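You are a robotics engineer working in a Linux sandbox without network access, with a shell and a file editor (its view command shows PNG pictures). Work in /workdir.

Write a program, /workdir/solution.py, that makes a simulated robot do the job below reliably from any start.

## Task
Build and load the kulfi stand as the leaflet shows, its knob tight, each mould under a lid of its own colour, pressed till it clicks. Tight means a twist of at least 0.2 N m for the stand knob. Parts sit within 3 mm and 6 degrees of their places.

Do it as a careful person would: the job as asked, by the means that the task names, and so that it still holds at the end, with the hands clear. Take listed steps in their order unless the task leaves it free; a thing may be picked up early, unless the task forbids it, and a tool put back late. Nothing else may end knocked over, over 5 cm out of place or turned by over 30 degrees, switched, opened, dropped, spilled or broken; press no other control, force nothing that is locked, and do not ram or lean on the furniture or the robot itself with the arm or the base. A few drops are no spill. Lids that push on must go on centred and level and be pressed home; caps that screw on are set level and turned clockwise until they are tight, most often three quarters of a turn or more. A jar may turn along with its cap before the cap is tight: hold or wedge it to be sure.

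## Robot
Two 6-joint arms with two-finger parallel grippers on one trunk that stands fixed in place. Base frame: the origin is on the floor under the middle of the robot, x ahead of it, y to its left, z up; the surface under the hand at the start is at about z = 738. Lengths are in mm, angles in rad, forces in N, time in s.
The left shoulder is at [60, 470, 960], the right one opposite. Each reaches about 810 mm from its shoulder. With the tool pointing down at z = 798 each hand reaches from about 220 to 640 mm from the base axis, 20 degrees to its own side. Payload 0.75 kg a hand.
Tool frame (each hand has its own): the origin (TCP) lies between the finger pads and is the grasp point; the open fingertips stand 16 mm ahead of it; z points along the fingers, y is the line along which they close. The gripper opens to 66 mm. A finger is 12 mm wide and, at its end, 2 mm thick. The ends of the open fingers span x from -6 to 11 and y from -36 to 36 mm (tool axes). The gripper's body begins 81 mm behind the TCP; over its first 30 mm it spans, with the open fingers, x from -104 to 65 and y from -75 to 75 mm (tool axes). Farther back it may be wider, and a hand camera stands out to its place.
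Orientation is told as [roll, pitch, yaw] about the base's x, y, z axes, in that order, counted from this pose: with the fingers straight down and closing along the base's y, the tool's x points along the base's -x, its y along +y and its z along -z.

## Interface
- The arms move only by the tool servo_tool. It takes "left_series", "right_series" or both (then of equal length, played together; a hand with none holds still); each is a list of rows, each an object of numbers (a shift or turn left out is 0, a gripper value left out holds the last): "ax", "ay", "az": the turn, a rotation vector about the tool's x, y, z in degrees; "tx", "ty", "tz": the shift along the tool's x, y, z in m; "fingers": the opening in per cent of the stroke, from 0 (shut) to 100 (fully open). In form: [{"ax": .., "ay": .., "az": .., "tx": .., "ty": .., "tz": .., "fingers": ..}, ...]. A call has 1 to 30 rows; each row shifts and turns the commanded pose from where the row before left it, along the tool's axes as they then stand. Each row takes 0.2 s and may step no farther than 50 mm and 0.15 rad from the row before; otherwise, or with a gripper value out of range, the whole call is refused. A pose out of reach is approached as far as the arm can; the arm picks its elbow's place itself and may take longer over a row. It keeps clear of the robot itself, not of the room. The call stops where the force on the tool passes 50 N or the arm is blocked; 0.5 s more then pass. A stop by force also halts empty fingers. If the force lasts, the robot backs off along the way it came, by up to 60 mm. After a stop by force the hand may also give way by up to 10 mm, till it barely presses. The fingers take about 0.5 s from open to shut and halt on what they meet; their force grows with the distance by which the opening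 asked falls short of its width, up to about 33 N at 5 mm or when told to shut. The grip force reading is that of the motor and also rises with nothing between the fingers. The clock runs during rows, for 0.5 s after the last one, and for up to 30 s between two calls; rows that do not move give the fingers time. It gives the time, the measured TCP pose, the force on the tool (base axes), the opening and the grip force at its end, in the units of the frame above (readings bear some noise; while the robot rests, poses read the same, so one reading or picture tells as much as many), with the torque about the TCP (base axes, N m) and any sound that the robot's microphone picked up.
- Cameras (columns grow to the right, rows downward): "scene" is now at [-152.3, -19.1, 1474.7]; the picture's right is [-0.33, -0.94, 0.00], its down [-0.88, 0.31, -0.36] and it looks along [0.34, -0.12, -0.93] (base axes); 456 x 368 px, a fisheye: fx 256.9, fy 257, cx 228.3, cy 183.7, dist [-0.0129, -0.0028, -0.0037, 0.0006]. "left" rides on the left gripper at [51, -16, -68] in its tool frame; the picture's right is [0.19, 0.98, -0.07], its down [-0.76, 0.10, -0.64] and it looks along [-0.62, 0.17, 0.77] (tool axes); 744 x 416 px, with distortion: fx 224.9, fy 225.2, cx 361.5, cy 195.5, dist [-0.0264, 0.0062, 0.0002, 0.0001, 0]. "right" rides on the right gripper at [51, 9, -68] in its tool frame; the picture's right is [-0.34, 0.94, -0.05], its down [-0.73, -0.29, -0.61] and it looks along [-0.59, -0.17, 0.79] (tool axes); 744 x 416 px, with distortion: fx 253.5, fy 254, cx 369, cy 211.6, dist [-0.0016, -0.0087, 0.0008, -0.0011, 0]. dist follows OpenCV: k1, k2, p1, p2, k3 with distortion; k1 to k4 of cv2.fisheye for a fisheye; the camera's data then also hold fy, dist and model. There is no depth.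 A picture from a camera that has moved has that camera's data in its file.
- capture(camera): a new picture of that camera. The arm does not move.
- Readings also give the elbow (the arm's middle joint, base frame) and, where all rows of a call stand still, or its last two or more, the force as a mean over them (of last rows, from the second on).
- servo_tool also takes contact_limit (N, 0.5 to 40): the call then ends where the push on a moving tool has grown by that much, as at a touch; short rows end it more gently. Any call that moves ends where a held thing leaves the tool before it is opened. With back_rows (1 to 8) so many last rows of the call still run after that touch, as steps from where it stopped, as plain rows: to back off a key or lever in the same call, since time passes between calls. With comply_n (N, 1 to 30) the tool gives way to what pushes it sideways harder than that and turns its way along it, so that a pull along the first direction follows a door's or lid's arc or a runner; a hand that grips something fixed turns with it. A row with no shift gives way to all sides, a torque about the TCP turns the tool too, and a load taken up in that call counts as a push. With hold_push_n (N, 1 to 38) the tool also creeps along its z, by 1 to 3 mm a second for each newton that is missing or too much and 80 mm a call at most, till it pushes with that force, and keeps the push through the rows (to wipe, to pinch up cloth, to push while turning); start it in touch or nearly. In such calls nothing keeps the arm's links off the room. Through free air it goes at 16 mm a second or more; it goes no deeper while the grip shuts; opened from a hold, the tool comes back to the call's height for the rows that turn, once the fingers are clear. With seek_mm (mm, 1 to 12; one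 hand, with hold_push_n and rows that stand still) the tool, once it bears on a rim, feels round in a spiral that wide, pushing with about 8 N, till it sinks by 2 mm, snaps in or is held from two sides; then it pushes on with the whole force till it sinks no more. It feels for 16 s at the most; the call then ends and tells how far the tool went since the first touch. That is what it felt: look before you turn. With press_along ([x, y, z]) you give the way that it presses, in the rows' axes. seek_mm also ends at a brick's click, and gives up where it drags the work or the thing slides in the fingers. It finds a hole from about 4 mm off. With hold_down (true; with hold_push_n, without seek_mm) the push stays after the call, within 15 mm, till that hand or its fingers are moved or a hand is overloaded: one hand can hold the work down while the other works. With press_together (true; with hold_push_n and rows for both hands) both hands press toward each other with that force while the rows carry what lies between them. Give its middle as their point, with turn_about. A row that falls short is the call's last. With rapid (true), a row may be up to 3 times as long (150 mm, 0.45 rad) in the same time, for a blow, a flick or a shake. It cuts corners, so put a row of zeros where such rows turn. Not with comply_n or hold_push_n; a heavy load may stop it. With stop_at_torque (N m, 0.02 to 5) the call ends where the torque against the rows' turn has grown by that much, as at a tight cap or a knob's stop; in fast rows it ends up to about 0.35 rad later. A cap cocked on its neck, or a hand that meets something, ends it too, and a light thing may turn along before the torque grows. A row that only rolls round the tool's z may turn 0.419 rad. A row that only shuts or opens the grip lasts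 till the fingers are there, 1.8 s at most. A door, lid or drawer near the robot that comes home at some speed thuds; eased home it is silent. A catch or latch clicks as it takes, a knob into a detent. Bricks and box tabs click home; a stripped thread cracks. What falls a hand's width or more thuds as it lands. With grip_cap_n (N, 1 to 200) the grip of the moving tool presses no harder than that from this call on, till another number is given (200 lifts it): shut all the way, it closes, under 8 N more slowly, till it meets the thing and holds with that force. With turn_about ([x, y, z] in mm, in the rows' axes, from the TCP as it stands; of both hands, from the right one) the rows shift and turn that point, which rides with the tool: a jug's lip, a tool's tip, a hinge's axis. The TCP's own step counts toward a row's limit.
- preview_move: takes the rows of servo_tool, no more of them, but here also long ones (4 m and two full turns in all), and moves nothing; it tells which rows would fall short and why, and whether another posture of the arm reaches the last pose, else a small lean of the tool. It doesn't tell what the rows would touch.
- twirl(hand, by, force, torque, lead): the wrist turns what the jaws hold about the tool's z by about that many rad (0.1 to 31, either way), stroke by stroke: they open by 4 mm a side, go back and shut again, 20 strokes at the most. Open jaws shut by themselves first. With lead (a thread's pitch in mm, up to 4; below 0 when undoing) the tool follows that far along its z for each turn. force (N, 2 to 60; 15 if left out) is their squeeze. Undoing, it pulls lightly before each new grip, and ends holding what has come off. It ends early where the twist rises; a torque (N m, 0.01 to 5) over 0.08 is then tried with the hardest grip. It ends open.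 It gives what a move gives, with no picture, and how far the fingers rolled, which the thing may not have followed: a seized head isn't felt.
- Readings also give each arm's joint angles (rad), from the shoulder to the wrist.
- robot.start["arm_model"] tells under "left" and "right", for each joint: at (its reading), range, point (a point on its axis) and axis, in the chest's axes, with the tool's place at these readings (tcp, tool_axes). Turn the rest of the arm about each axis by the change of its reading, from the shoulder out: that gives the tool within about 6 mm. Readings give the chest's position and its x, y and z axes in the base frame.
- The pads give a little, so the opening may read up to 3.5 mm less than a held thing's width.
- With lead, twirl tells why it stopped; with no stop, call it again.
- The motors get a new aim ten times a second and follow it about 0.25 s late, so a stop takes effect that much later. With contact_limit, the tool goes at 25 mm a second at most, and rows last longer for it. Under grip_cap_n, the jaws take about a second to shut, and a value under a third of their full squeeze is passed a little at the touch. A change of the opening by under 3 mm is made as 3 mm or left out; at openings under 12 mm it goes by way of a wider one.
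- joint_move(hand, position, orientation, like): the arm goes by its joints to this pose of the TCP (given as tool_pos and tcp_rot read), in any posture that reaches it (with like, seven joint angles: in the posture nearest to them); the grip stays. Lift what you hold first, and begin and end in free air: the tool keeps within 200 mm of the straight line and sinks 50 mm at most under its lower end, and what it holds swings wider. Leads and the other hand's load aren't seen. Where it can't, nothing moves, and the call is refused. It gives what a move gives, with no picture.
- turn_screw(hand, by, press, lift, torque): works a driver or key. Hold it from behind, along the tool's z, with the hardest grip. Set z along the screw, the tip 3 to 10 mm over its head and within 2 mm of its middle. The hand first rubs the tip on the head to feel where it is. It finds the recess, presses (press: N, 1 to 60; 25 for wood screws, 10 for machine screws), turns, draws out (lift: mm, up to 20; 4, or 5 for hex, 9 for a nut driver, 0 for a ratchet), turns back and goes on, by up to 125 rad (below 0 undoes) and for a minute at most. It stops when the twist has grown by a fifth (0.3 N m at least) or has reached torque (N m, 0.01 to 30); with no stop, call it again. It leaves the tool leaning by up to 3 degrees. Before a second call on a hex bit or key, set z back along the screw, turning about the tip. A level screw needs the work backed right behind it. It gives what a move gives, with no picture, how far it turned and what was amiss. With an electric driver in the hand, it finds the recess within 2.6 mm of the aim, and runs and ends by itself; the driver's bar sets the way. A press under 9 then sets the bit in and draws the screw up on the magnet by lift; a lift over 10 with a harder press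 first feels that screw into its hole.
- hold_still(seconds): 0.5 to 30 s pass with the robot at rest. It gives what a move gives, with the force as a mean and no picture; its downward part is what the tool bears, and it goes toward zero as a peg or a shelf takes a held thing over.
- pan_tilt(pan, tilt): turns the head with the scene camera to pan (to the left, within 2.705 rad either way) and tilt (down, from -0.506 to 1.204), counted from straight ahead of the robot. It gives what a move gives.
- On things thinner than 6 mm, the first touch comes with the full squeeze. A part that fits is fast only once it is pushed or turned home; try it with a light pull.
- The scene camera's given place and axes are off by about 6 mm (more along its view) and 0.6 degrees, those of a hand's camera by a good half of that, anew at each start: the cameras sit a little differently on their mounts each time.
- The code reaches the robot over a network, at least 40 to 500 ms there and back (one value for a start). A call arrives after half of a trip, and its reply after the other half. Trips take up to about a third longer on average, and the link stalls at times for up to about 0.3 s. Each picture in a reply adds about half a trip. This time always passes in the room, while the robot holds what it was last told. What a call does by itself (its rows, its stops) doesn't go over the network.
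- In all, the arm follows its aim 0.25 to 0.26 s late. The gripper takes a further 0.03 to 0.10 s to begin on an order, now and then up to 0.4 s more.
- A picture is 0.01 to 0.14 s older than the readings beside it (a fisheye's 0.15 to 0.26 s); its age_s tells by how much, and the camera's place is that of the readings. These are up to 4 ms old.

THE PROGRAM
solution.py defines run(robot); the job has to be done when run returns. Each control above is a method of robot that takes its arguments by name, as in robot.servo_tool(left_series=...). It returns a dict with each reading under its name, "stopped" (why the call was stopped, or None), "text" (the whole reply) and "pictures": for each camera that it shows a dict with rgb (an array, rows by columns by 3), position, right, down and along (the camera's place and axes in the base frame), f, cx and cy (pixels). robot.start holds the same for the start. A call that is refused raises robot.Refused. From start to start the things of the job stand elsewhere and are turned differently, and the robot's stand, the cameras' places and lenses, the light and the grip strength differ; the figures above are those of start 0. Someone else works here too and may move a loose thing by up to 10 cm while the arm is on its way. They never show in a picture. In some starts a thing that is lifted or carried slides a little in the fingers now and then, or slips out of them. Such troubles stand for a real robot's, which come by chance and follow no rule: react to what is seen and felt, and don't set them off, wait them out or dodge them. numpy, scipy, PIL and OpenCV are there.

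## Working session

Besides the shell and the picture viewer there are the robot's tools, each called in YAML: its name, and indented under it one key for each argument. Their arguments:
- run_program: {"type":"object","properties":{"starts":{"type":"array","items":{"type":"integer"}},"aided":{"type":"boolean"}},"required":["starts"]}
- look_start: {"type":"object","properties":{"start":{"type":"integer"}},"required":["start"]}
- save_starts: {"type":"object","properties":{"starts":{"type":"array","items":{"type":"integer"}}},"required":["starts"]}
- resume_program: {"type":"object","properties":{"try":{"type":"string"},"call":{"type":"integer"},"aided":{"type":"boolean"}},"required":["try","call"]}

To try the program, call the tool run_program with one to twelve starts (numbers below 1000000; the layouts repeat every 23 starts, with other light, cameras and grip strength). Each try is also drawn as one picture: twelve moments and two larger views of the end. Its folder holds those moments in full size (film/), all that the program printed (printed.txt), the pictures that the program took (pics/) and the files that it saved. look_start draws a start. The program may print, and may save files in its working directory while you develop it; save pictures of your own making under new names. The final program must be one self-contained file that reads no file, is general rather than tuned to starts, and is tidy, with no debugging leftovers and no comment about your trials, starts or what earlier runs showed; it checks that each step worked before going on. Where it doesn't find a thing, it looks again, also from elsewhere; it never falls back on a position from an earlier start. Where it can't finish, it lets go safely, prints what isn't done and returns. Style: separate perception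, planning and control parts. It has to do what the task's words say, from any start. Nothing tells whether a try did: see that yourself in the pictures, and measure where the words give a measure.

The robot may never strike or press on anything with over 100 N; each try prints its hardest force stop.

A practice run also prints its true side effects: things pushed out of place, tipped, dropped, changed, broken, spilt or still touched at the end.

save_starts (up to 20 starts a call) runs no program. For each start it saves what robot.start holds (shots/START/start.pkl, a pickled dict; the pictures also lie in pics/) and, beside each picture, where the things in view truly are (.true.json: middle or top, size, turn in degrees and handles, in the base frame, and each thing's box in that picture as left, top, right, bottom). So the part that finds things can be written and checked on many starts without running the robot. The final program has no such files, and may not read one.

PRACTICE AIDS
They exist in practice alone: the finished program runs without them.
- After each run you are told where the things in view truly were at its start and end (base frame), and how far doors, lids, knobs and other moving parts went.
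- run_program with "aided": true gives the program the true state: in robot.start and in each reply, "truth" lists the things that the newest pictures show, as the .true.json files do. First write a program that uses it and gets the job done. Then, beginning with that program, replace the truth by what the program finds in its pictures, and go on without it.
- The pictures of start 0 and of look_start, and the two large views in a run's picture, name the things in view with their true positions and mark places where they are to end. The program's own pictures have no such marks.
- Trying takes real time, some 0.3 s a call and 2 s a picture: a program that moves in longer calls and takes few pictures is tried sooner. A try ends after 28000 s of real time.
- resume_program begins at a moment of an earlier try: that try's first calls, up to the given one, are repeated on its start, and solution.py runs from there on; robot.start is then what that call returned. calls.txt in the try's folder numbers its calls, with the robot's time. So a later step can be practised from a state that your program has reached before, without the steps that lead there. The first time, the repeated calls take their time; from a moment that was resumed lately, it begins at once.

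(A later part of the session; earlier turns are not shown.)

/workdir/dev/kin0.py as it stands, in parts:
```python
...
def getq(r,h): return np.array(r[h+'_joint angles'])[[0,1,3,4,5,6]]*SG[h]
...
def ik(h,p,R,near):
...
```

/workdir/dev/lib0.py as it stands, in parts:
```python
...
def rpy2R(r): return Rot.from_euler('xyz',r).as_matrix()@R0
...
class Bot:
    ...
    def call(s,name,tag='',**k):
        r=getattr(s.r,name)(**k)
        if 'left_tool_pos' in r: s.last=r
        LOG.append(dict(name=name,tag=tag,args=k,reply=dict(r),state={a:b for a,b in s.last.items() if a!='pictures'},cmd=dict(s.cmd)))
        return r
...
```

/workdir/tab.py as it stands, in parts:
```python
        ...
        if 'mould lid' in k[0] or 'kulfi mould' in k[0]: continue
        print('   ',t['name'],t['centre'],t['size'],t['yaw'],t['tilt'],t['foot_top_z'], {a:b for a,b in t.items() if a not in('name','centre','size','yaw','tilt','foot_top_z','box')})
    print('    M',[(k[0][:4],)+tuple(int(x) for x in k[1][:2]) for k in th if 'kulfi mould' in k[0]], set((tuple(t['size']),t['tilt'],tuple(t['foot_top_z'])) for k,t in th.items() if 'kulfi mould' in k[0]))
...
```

run_program:
  starts: [0,2,7]
  aided: true

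```text
start 0: the program ran to its end; ended at 295 s after 294 calls; force stops 0; side effects: none; picture: runs/006_start0/film.png
truly, at the start (base frame, mm): kulfi stand base middle [482.0, 10.0, 777.0], turned -87.0 degrees; spacer tube middle [664.0, -79.0, 759.0], turned -166.0 degrees; mould holder disc middle [641.0, -256.0, 754.0], turned 1.0 degrees; pistachio kulfi mould middle [613.0, 345.0, 791.0], turned 40.0 degrees; rose kulfi mould middle [631.0, 204.0, 791.0], turned -66.0 degrees; mango kulfi mould middle [556.0, 266.0, 791.0], turned -63.0 degrees; pistachio kulfi mould middle [565.0, 196.0, 791.0], turned -18.0 degrees; rose kulfi mould middle [622.0, 274.0, 791.0], turned -121.0 degrees; mango kulfi mould middle [548.0, 336.0, 791.0], turned -171.0 degrees; stand knob middle [415.0, -123.0, 750.0], turned -39.0 degrees; green mould lid middle [406.0, 421.0, 748.0], turned -169.0 degrees; pink mould lid middle [496.0, 254.0, 755.0], turned 100.0 degrees; yellow mould lid middle [503.0, 178.0, 755.0], turned 56.0 degrees; green mould lid middle [474.0, 319.0, 755.0], turned -90.0 degrees; pink mould lid middle [426.0, 256.0, 755.0], turned 102.0 degrees; yellow mould lid middle [441.0, 174.0, 755.0], turned -7.0 degrees
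truly, at the end (base frame, mm): kulfi stand base middle [482.0, 10.0, 777.0], turned -87.0 degrees; mould holder disc middle [641.0, -256.0, 754.0], turned 1.0 degrees; pistachio kulfi mould middle [613.0, 345.0, 791.0], turned 40.0 degrees; rose kulfi mould middle [631.0, 204.0, 791.0], turned -66.0 degrees; mango kulfi mould middle [556.0, 266.0, 791.0], turned -63.0 degrees; pistachio kulfi mould middle [565.0, 196.0, 791.0], turned -18.0 degrees; rose kulfi mould middle [622.0, 274.0, 791.0], turned -121.0 degrees; mango kulfi mould middle [548.0, 336.0, 791.0], turned -171.0 degrees; stand knob middle [415.0, -123.0, 750.0], turned -39.0 degrees; green mould lid middle [406.0, 421.0, 748.0], turned -169.0 degrees; pink mould lid middle [496.0, 254.0, 755.0], turned 100.0 degrees; yellow mould lid middle [503.0, 178.0, 755.0], turned 56.0 degrees; green mould lid middle [474.0, 319.0, 755.0], turned -90.0 degrees; pink mould lid middle [426.0, 256.0, 755.0], turned 102.0 degrees; yellow mould lid middle [441.0, 174.0, 755.0], turned -7.0 degrees
go left [ 300.  560. 1020.] err [ 0.8 -1.  -2.1] [-0.8  0.7  0.1] F [9.1, 4.1, 3.4] None [] 3.7
go right [ 300. -540. 1020.] err [-2.   2.6 -4.7] [1.3 0.5 0.1] F [0.4, 0.4, -2.1] None [] 6.8
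go left [461.  285.6 900. ] err [-2.3  2.7  2.7] [-0.   0.2  0.4] F [-8.5, 4.3, 0.5] None [] 75.9
go left [ 300.  560. 1020.] err [ 1.1 -0.9 -9. ] [-1.2  1.  -0.1] F [1.8, 1.0, -6.8] None [] 151.6
go right [ 520. -256.  900.] err [ -3.6   1.1 -13.7] [-0.4  1.6  0.2] F [-1.8, -0.1, -6.8] None [] 219.1
go right [ 300. -540. 1020.] err [ 3.4  1.4 -7.2] [1.6 0.4 0.4] F [7.7, -2.4, -1.6] None [] 295.4

start 2: the program ran to its end; ended at 286 s after 294 calls; force stops 1, the hardest at 50 N; side effects: none; picture: runs/006_start2/film.png
truly, at the start (base frame, mm): kulfi stand base middle [514.0, 40.0, 774.0], turned 157.0 degrees; spacer tube middle [446.0, -331.0, 762.0], turned 9.0 degrees; mould holder disc middle [599.0, -227.0, 749.0], turned 105.0 degrees; pistachio kulfi mould middle [664.0, 333.0, 788.0], turned 126.0 degrees; rose kulfi mould middle [650.0, 185.0, 788.0], turned -170.0 degrees; mango kulfi mould middle [588.0, 266.0, 788.0], turned 143.0 degrees; pistachio kulfi mould middle [581.0, 192.0, 788.0], turned 154.0 degrees; rose kulfi mould middle [657.0, 259.0, 788.0], turned 178.0 degrees; mango kulfi mould middle [595.0, 339.0, 788.0], turned 14.0 degrees; stand knob middle [472.0, -234.0, 753.0], turned -162.0 degrees; green mould lid middle [440.0, 350.0, 751.0], turned -4.0 degrees; pink mould lid middle [529.0, 275.0, 751.0], turned 102.0 degrees; yellow mould lid middle [519.0, 198.0, 751.0], turned -79.0 degrees; green mould lid middle [518.0, 340.0, 751.0], turned -111.0 degrees; pink mould lid middle [452.0, 281.0, 751.0], turned 154.0 degrees; yellow mould lid middle [445.0, 212.0, 751.0], turned -89.0 degrees
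truly, at the end (base frame, mm): kulfi stand base middle [514.0, 40.0, 774.0], turned 157.0 degrees; spacer tube middle [446.0, -331.0, 762.0], turned 9.0 degrees; mould holder disc middle [599.0, -227.0, 749.0], turned 105.0 degrees; pistachio kulfi mould middle [664.0, 333.0, 788.0], turned 126.0 degrees; rose kulfi mould middle [650.0, 185.0, 788.0], turned -170.0 degrees; mango kulfi mould middle [588.0, 266.0, 788.0], turned 143.0 degrees; pistachio kulfi mould middle [581.0, 192.0, 788.0], turned 154.0 degrees; rose kulfi mould middle [657.0, 259.0, 788.0], turned 178.0 degrees; mango kulfi mould middle [595.0, 339.0, 788.0], turned 14.0 degrees; stand knob middle [472.0, -234.0, 753.0], turned -162.0 degrees; green mould lid middle [440.0, 350.0, 751.0], turned -4.0 degrees; pink mould lid middle [529.0, 275.0, 751.0], turned 102.0 degrees; yellow mould lid middle [519.0, 198.0, 751.0], turned -79.0 degrees; green mould lid middle [518.0, 340.0, 751.0], turned -111.0 degrees; pink mould lid middle [452.0, 281.0, 751.0], turned 154.0 degrees; yellow mould lid middle [445.0, 212.0, 751.0], turned -89.0 degrees
  NOTE ['stops so far: 1, the hardest at 50 N']
   NOTE ['stops so far: 1, the hardest at 50 N']
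   NOTE ['stops so far: 1, the hardest at 50 N']
   NOTE ['stops so far: 1, the hardest at 50 N']
   NOTE ['stops so far: 1, the hardest at 50 N']
   NOTE ['stops so far: 1, the hardest at 50 N']
   NOTE ['stops so far: 1, the hardest at 50 N']
   NOTE ['stops so far: 1, the hardest at 50 N']
   NOTE ['stops so far: 1, the hardest at 50 N']
   NOTE ['stops so far: 1, the hardest at 50 N']
   NOTE ['stops so far: 1, the hardest at 50 N']
   NOTE ['stops so far: 1, the hardest at 50 N']
   NOTE ['stops so far: 1, the hardest at 50 N']
   NOTE ['stops so far: 1, the hardest at 50 N']
   NOTE ['stops so far: 1, the hardest at 50 N']
   NOTE ['stops so far: 1, the hardest at 50 N']
   NOTE ['stops so far: 1, the hardest at 50 N']
   NOTE ['stops so far: 1, the hardest at 50 N']
   NOTE ['stops so far: 1, the hardest at 50 N']
   NOTE ['stops so far: 1, the hardest at 50 N']
   NOTE ['stops so far: 1, the hardest at 50 N']
   NOTE ['stops so far: 1, the hardest at 50 N']
   NOTE ['stops so far: 1, the hardest at 50 N']
   NOTE ['stops so far: 1, the hardest at 50 N']
   NOTE ['stops so far: 1, the hardest at 50 N']
   NOTE ['stops so far: 1, the hardest at 50 N']
   NOTE ['stops so far: 1, the hardest at 50 N']
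   NOTE ['stops so far: 1, the hardest at 50 N']
   NOTE ['stops so far: 1, the hardest at 50 N']
   NOTE ['stops so far: 1, the hardest at 50 N']
   NOTE ['stops so far: 1, the hardest at 50 N']
   NOTE ['stops so far: 1, the hardest at 50 N']
   NOTE ['stops so far: 1, the hardest at 50 N']
   NOTE ['stops so far: 1, the hardest at 50 N']
   NOTE ['stops so far: 1, the hardest at 50 N']
   NOTE ['stops so far: 1, the hardest at 50 N']
   NOTE ['stops so far: 1, the hardest at 50 N']
   NOTE ['stops so far: 1, the hardest at 50 N']
   NOTE ['stops so far: 1, the hardest at 50 N']
   NOTE ['stops so far: 1, the hardest at 50 N']
   NOTE ['stops so far: 1, the hardest at 50 N']
   NOTE ['stops so far: 1, the hardest at 50 N']
   NOTE ['stops so far: 1, the hardest at 50 N']
   NOTE ['stops so far: 1, the hardest at 50 N']
   NOTE ['stops so far: 1, the hardest at 50 N']
   NOTE ['stops so far: 1, the hardest at 50 N']
   NOTE ['stops so far: 1, the hardest at 50 N']
   NOTE ['stops so far: 1, the hardest at 50 N']
   NOTE ['stops so far: 1, the hardest at 50 N']
go right [ 300. -540. 1020.] err [ 1.7  2.3 -6.8] [ 1.5  0.1 -0. ] F [9.7, -3.2, 2.2] None [] 285.8

start 7: the program ran to its end; ended at 357 s after 294 calls; force stops 0; side effects: none; picture: runs/006_start7/film.png
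truly, at the start (base frame, mm): kulfi stand base middle [547.0, 27.0, 783.0], turned -102.0 degrees; spacer tube middle [615.0, -140.0, 771.0], turned -123.0 degrees; mould holder disc middle [611.0, -301.0, 757.0], turned 103.0 degrees; pistachio kulfi mould middle [690.0, 375.0, 799.0], turned -136.0 degrees; mango kulfi mould middle [606.0, 304.0, 799.0], turned 103.0 degrees; rose kulfi mould middle [671.0, 216.0, 799.0], turned 68.0 degrees; pistachio kulfi mould middle [597.0, 225.0, 799.0], turned -127.0 degrees; mango kulfi mould middle [616.0, 384.0, 799.0], turned -131.0 degrees; rose kulfi mould middle [680.0, 295.0, 799.0], turned -158.0 degrees; stand knob middle [429.0, -335.0, 761.0], turned 24.0 degrees; green mould lid middle [443.0, 417.0, 759.0], turned 39.0 degrees; yellow mould lid middle [527.0, 237.0, 759.0], turned -83.0 degrees; pink mould lid middle [524.0, 301.0, 759.0], turned -155.0 degrees; green mould lid middle [534.0, 389.0, 759.0], turned -86.0 degrees; yellow mould lid middle [442.0, 242.0, 759.0], turned 160.0 degrees; pink mould lid middle [457.0, 310.0, 759.0], turned 52.0 degrees
truly, at the end (base frame, mm): kulfi stand base middle [547.0, 27.0, 783.0], turned -102.0 degrees; spacer tube middle [615.0, -140.0, 771.0], turned -123.0 degrees; mould holder disc middle [611.0, -301.0, 757.0], turned 103.0 degrees; pistachio kulfi mould middle [690.0, 375.0, 799.0], turned -136.0 degrees; mango kulfi mould middle [606.0, 304.0, 799.0], turned 103.0 degrees; rose kulfi mould middle [671.0, 216.0, 799.0], turned 68.0 degrees; pistachio kulfi mould middle [597.0, 225.0, 799.0], turned -127.0 degrees; mango kulfi mould middle [616.0, 384.0, 799.0], turned -131.0 degrees; rose kulfi mould middle [680.0, 295.0, 799.0], turned -158.0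 degrees; stand knob middle [429.0, -335.0, 761.0], turned 24.0 degrees; green mould lid middle [443.0, 417.0, 759.0], turned 39.0 degrees; yellow mould lid middle [527.0, 237.0, 759.0], turned -83.0 degrees; pink mould lid middle [524.0, 301.0, 759.0], turned -155.0 degrees; green mould lid middle [534.0, 389.0, 759.0], turned -86.0 degrees; yellow mould lid middle [442.0, 242.0, 759.0], turned 160.0 degrees; pink mould lid middle [457.0, 310.0, 759.0], turned 52.0 degrees
go left [ 300.  560. 1020.] err [ 0.6 -2.9  2.4] [-0.5 -0.6 -0.1] F [0.9, -1.3, 5.3] None [] 3.9
go right [ 300. -540. 1020.] err [-2.9  1.5 -6.1] [ 1.3  0.6 -0. ] F [-2.9, 1.9, -5.7] None [] 7.3
go left [494.  317.2 900. ] err [-3.   1.2  0.8] [-0.4  0.5  0.5] F [-11.2, 4.0, 0.5] None [] 87.8
go left [ 300.  560. 1020.] err [ 3.7 -2.1 -5.2] [-1.   0.6  0.1] F [8.0, 2.4, 0.2] None [] 185.2
go right [ 520. -301.  900.] err [-1.7 -0.4  2.3] [0.6 0.3 0.2] F [-14.0, -5.2, -2.3] None [] 258.7
go right [ 300. -540. 1020.] err [ 4.   1.  -5.4] [1.4 0.4 0.2] F [9.4, -2.6, 2.4] None [] 356.9
```

```bash
cd /workdir/dev; cat > an2.py <<'E'
import pickle,sys
from kin0 import *
import matplotlib
E
python3 an2.py 2>&1 | tail -1; cat > an2.py <<'E'
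import pickle,sys,cv2
from kin0 import *
from lib0 import rpy2R
np.set_printoptions(suppress=True,linewidth=200,precision=1)
img=np.full((6*170,6*260,3),255,np.uint8)
col=0
for s in (0,2,7):
  L=pickle.load(open(f'../runs/006_start{s}/log.pkl','rb'))
  for i,e in enumerate(L):
    if e['reply'].get('stopped'): print(s,i,e['tag'],e['reply']['stopped'],{k:v for k,v in e['reply'].items() if 'pos' in k or 'joint a' in k or 'force' in k or 'rot' in k})
  for h in('left','right'):
    Q=[];C=[]
    for i,e in enumerate(L[:-1]):
        if e['name']!='servo_tool' or e['tag']!='fine' or h+'_series' not in e['args']: continue
        r=e['reply'];q=getq(r,h);Q.append(q);C.append(ik(h,*L[i+1]['cmd'][h],q))
    Q=np.array(Q);C=np.array(C)
    for j in range(6):
        m=C[:,j].mean()
        for A,c in((C,(200,0,0)),(Q,(0,0,220))):
            pts=np.c_[col*260+10+np.arange(len(A))*3.2,j*170+85-(A[:,j]-m)*1500].astype(np.int32)
            cv2.polylines(img,[pts],False,c,1)
    col+=1
cv2.imwrite('../v/a.png',img)
E
python3 an2.py
```

```text
ModuleNotFoundError: No module named 'matplotlib'
2 1  stopped in row 8 (left hand): the force on the tool passed its limit at 50 N (the readings are from after the stop); the commanded pose is now the measured one {'left_tool_pos': [310.2, 534.9, 1019.0], 'left_tcp_rot': [-0.017, 0.004, -0.028], 'left_contact_force': [-3.8, -0.4, -0.6], 'left_finger_force': 0.0, 'left_joint angles': [-0.265, -0.314, 0.0, 2.037, 0.016, 1.429, -0.297], 'right_tool_pos': [281.6, -70.7, 1083.2], 'right_tcp_rot': [-0.012, 0.005, 0.002], 'right_contact_force': [4.7, 7.9, 6.5], 'right_finger_force': 0.1, 'right_joint angles': [1.065, 0.38, 0.0, 0.969, -0.002, 1.808, 1.063], 'chest position': [-0.0, -0.0, 960.2]}
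```

View /workdir/v/a.png

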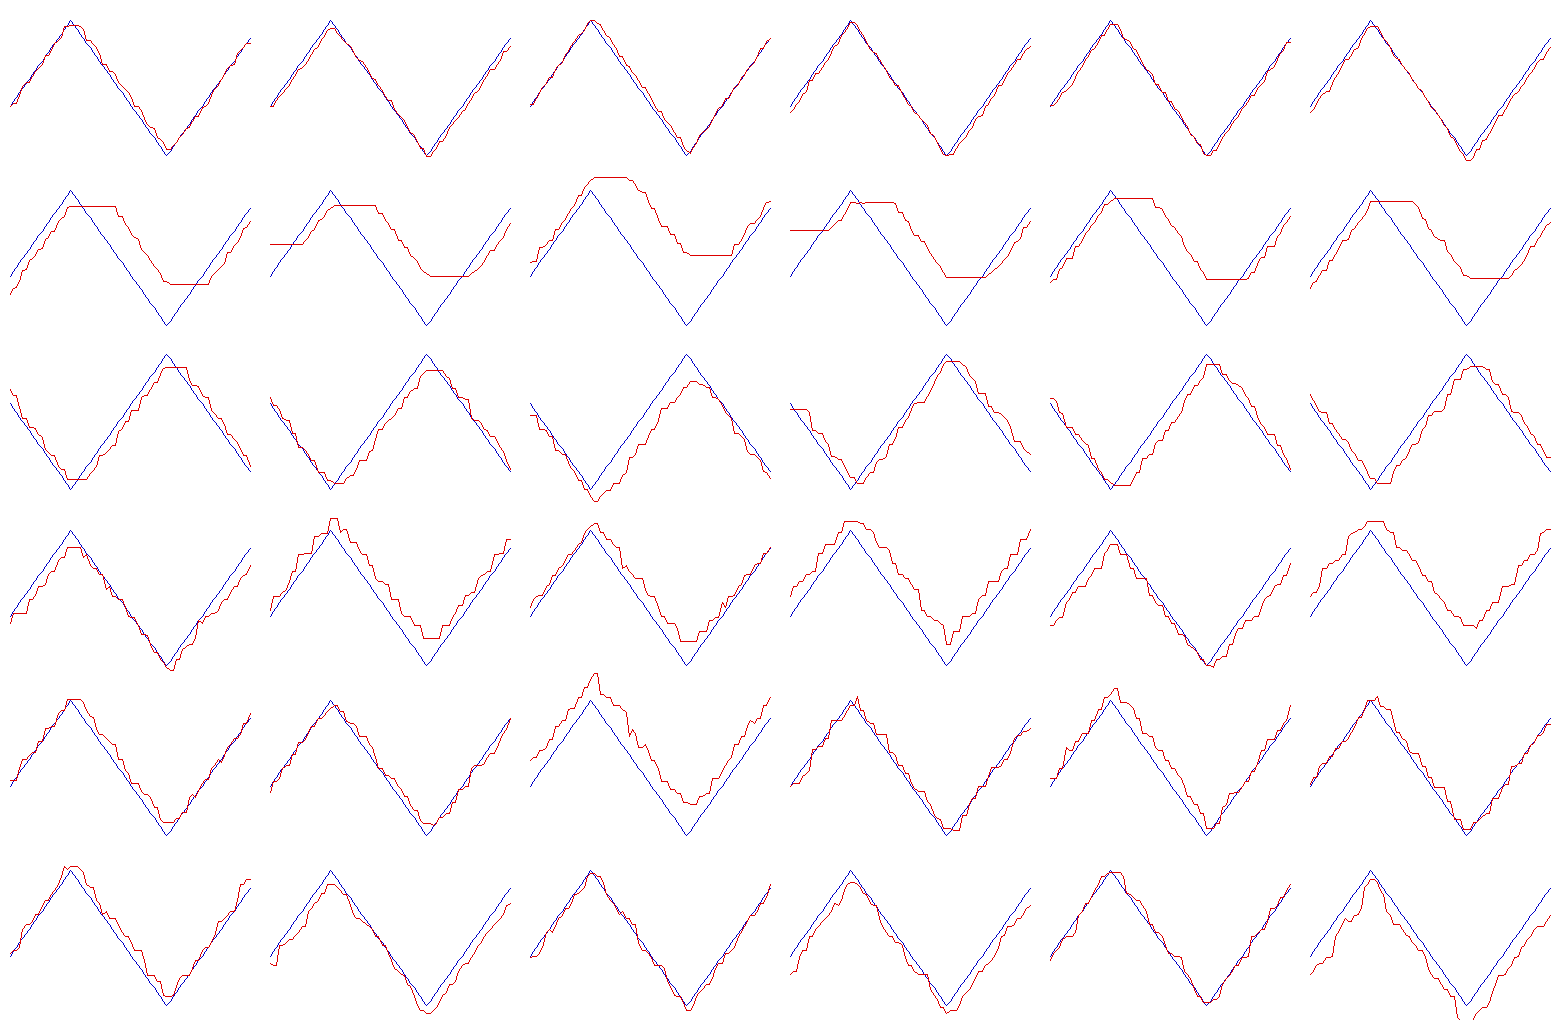

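```bash
cd /workdir/dev; cat > cam0.py <<'E'
import numpy as np,cv2
class Cam:
    def __init__(s,p,pos=None,R=None):
        s.rgb=p.get('rgb');s.pos=np.array(p['position'],float) if pos is None else pos
        if R is None:
            u,_,vt=np.linalg.svd(np.c_[p['right'],p['down'],p['along']]);R=u@vt
        s.R=R;s.f=np.array([p['f'],p['fy']]);s.c=np.array([p['cx'],p['cy']]);s.d=np.array(p['dist'],float);s.fish=p['model']=='fisheye'
        s.K=np.array([[s.f[0],0,s.c[0]],[0,s.f[1],s.c[1]],[0,0,1]])
    def pix(s,X):
        if s.fish:
            r=np.hypot(X[...,0],X[...,1])+1e-9;t=np.arctan2(r,X[...,2]);k=s.d
            td=t*(1+k[0]*t**2+k[1]*t**4+k[2]*t**6+k[3]*t**8)
            return X[...,:2]*(td/r)[...,None]*s.f+s.c
        z=np.maximum(X[...,2],1e-3);x=np.clip(X[...,0]/z,-2.2,2.2);y=np.clip(X[...,1]/z,-2.2,2.2);r2=x*x+y*y;k1,k2,p1,p2,k3=s.d
        g=1+r2*(k1+r2*(k2+r2*k3))
        return np.stack([x*g+2*p1*x*y+p2*(r2+2*x*x),y*g+p1*(r2+2*y*y)+2*p2*x*y],-1)*s.f+s.c
    def proj(s,P): return s.pix((np.asarray(P,float)-s.pos)@s.R)
    def rays(s,uv):
        uv=np.asarray(uv,float).reshape(-1,1,2)
        n=(cv2.fisheye.undistortPoints(uv,s.K,s.d) if s.fish else cv2.undistortPoints(uv,s.K,s.d)).reshape(-1,2)
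        return np.c_[n,np.ones(len(n))]@s.R.T
    def onz(s,uv,z):
        d=s.rays(uv);return s.pos+d*((z-s.pos[2])/d[:,2])[:,None]
    def ortho(s,z,x0,x1,y0,y1,mm=2):
        X,Y=np.meshgrid(np.arange(x1,x0,-mm),np.arange(y1,y0,-mm),indexing='ij')
        uv=s.proj(np.stack([X,Y,np.full(X.shape,z)],-1)).astype(np.float32)
        return cv2.remap(s.rgb,uv[...,0],uv[...,1],cv2.INTER_CUBIC)
def circ(c,r,n=48):
    a=np.linspace(0,2*np.pi,n,endpoint=False);return np.array(c)+np.c_[r*np.cos(a),r*np.sin(a),0*a]
def draw(im,uv,col=(255,0,0),sc=1,closed=True):
    cv2.polylines(im,[(((np.asarray(uv)+.5)*sc-.5)*16).astype(np.int32)],closed,col,1,cv2.LINE_AA,4)
E
cat > an3.py <<'E'
import pickle
from cam0 import *
ims=[];orth=[]
for s in (0,2,7):
    L=pickle.load(open(f'../runs/006_start{s}/log.pkl','rb'))
    e=[e for e in L if e['tag']=='park'][0];T=e['reply']['truth'];c=Cam(e['reply']['pictures']['scene'])
    o=c.ortho(T[0]['foot_top_z'][0],100,950,-500,750,2.2)
    for x in range(200,900,100): cv2.putText(o,'-%d'%x,(330,int((950-x)/2.2)+4),0,.4,(255,0,0))
    for y in range(-400,800,200): cv2.putText(o,'|%d'%y,(int((750-y)/2.2)-2,300),0,.4,(255,0,0))
    orth.append(o)
    C=[e for e in L if e['tag']=='cal']
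    for e in (C[10],C[38]):
        c=Cam(list(e['reply']['pictures'].values())[0]);im=c.rgb.copy()
        for t in T:
            z=t['foot_top_z'][1] if 'kulfi mould' in t['name'] or 'tube' in t['name'] or 'knob' in t['name'] else t['foot_top_z'][0]+4
            draw(im,c.proj(circ(t['centre'][:2]+[z],t['size'][0]/2)))
        ims.append(cv2.resize(im,(o.shape[1],318),interpolation=cv2.INTER_AREA))
cv2.imwrite('../v/a.png',np.vstack([np.hstack(orth),np.hstack(ims[0::2]),np.hstack(ims[1::2])])[...,::-1])
E
python3 an3.py
```

```text
(no output)
```

View /workdir/v/a.png

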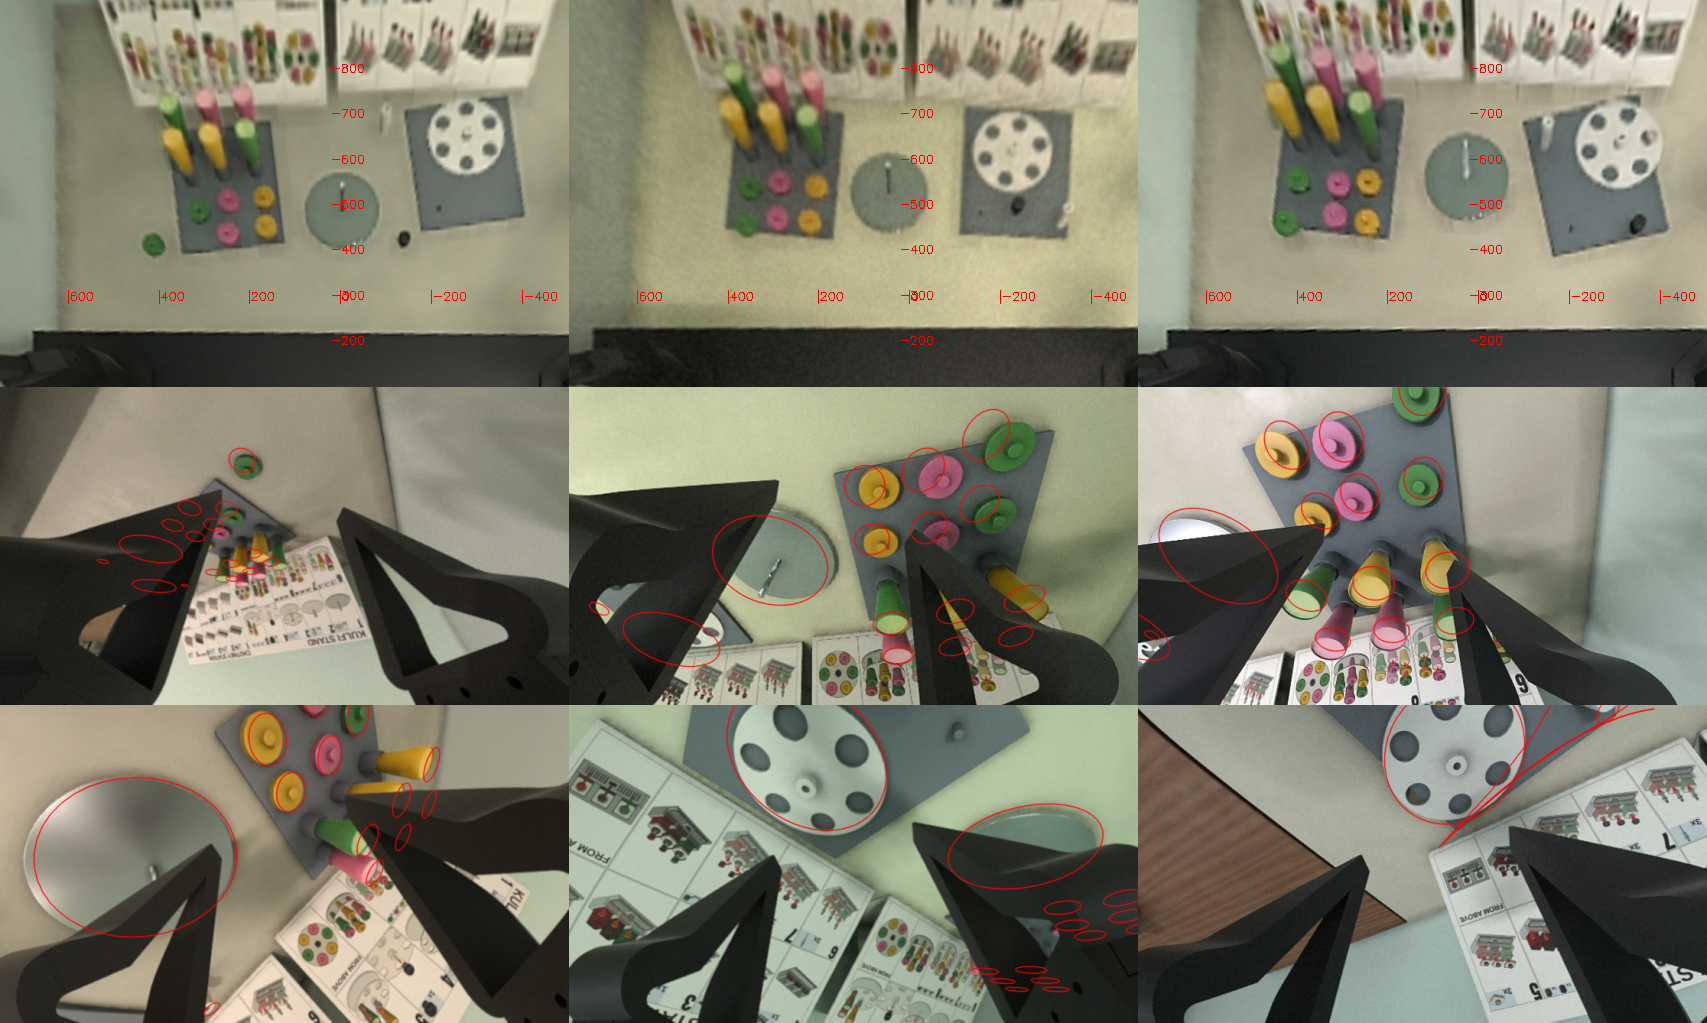

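```bash
cd /workdir
cd dev; cat > an4.py <<'E'
import pickle
from cam0 import *
L=pickle.load(open(f'../runs/006_start7/log.pkl','rb'))
e=[e for e in L if e['tag']=='park'][0];T=e['reply']['truth']
C=[e for e in L if e['tag']=='cal']
def crop(im,x,y,w,out=420): return cv2.resize(im[y-w:y+w,x-w:x+w],(out,out),interpolation=cv2.INTER_CUBIC)
a=list(C[10]['reply']['pictures'].values())[0]['rgb']
b=list(C[38]['reply']['pictures'].values())[0]['rgb']
rd=lambda f:cv2.imread(f)[...,::-1]
r1=[crop(a,300,285,60),crop(a,260,105,70),crop(b,420,80,75),crop(rd('../runs/004_start0/pics/026_left.png'),120,120,65)]
r2=[crop(rd('../runs/005_start0/pics/017_right.png'),355,210,40),crop(rd('../runs/005_start0/pics/020_right.png'),610,135,65),crop(rd('../runs/005_start0/pics/006_left.png'),366,58,20),crop(rd('../runs/004_start0/pics/035_right.png'),283,88,35)]
cv2.imwrite('../v/a.png',np.vstack([np.hstack(r1),np.hstack(r2)])[...,::-1])
E
python3 an4.py
```

```text
(no output)
```

View /workdir/v/a.png

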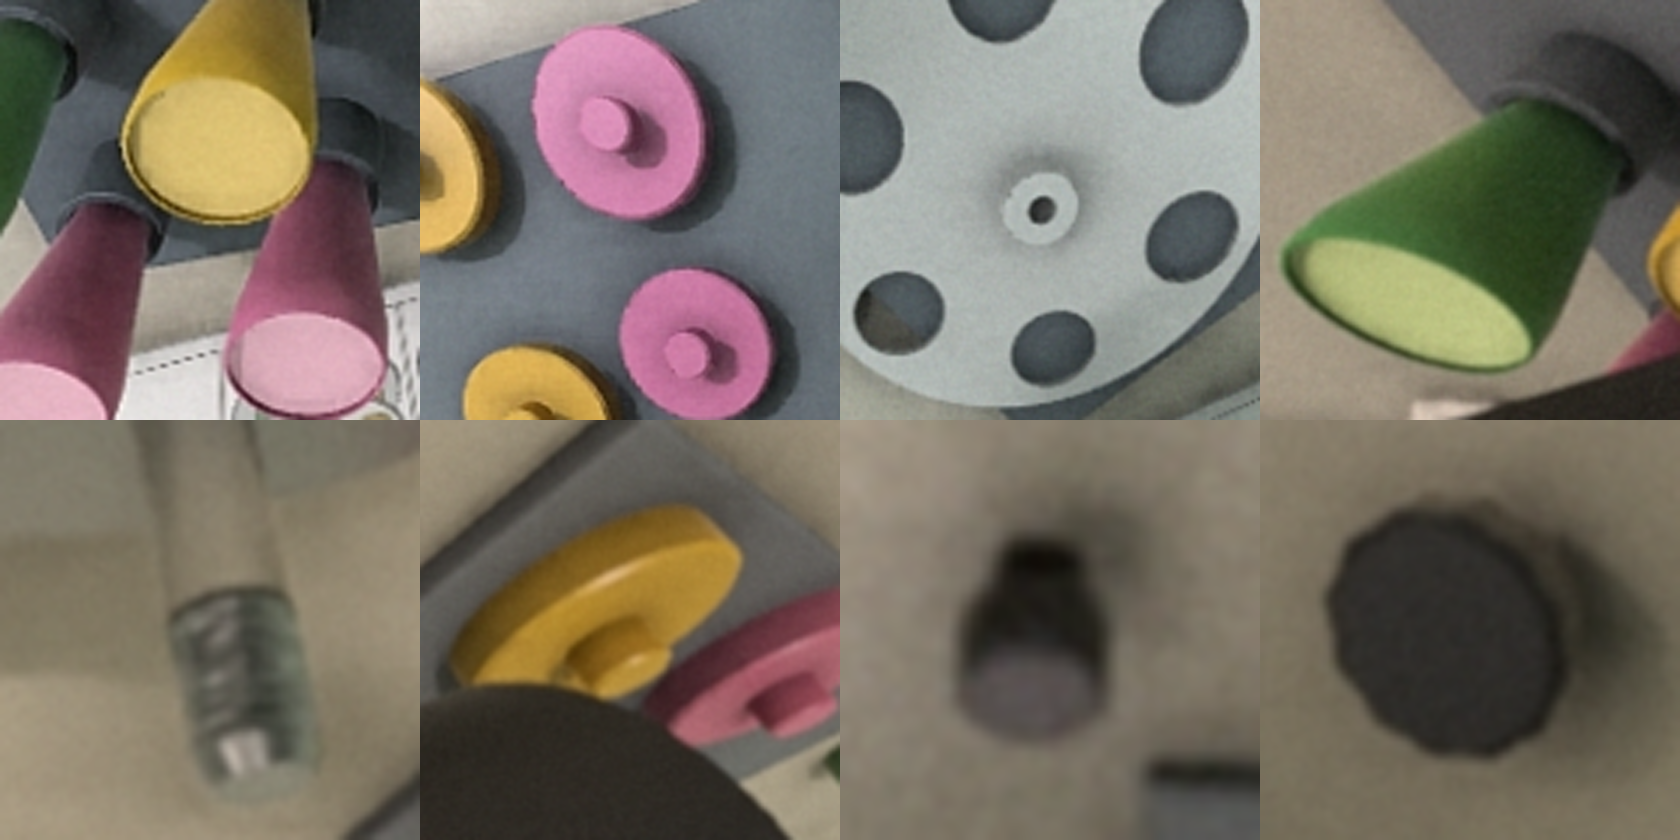

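```bash
cd /workdir/dev; cat > an5.py <<'E'
import pickle
from cam0 import *
from lib0 import rpy2R
np.set_printoptions(suppress=True,linewidth=200,precision=1)
# mean picture of the fingers' inner faces in the tool frame + carving
def toolcam(d,h):
    c=Cam(d['pictures'][h]);R=rpy2R(d[h+'_tcp_rot']);c.pos=R.T@(c.pos-d[h+'_tool_pos']);c.R=R.T@c.R;return c
cams=[]
for s in range(32):
    d=pickle.load(open(f'../shots/{s}/start.pkl','rb'))
    for h in('left','right'): cams.append(toolcam(d,h))
P=np.array([c.pos for c in cams]);A=np.array([c.R[:,2] for c in cams]);F=np.array([c.f[0] for c in cams])
for k in(0,1): print(P[k::2].min(0),P[k::2].max(0),100*A[k::2].min(0),100*A[k::2].max(0),F[k::2].min(),F[k::2].max())
X,Z=np.meshgrid(np.arange(-40,40,.2),np.arange(-75,25,.2));out=[]
for k in (0,1):
  for y in(-33,33):
    acc=[]
    for c in cams[k::2]:
        uv=c.proj(np.stack([X,0*X+y,Z],-1)).astype(np.float32);acc.append(cv2.remap(c.rgb,uv[...,0],uv[...,1],1))
    o=(255*(np.mean(acc,0)/255)**.6).astype(np.uint8)
    for x in range(-40,40,10): o[::5,int((x+40)*5)]=(255,0,0) if x else (0,0,255)
    for z in range(-70,25,10): o[int((z+75)*5),::5]=(255,0,0) if z else (0,0,255)
    out.append(o)
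cv2.imwrite('../v/a.png',np.hstack(out)[...,::-1])
E
python3 an5.py
```

```text
[ 46.1 -17.5 -73.8] [ 55.8  -7.7 -68.1] [-65.4   8.6  74.7] [-49.3  22.9  84.8] 185.9 299.8
[ 43.3   7.5 -73. ] [ 57.5  19.7 -67.1] [-65.1 -23.   74.6] [-49.6  -8.2  84.8] 195.8 301.4
```

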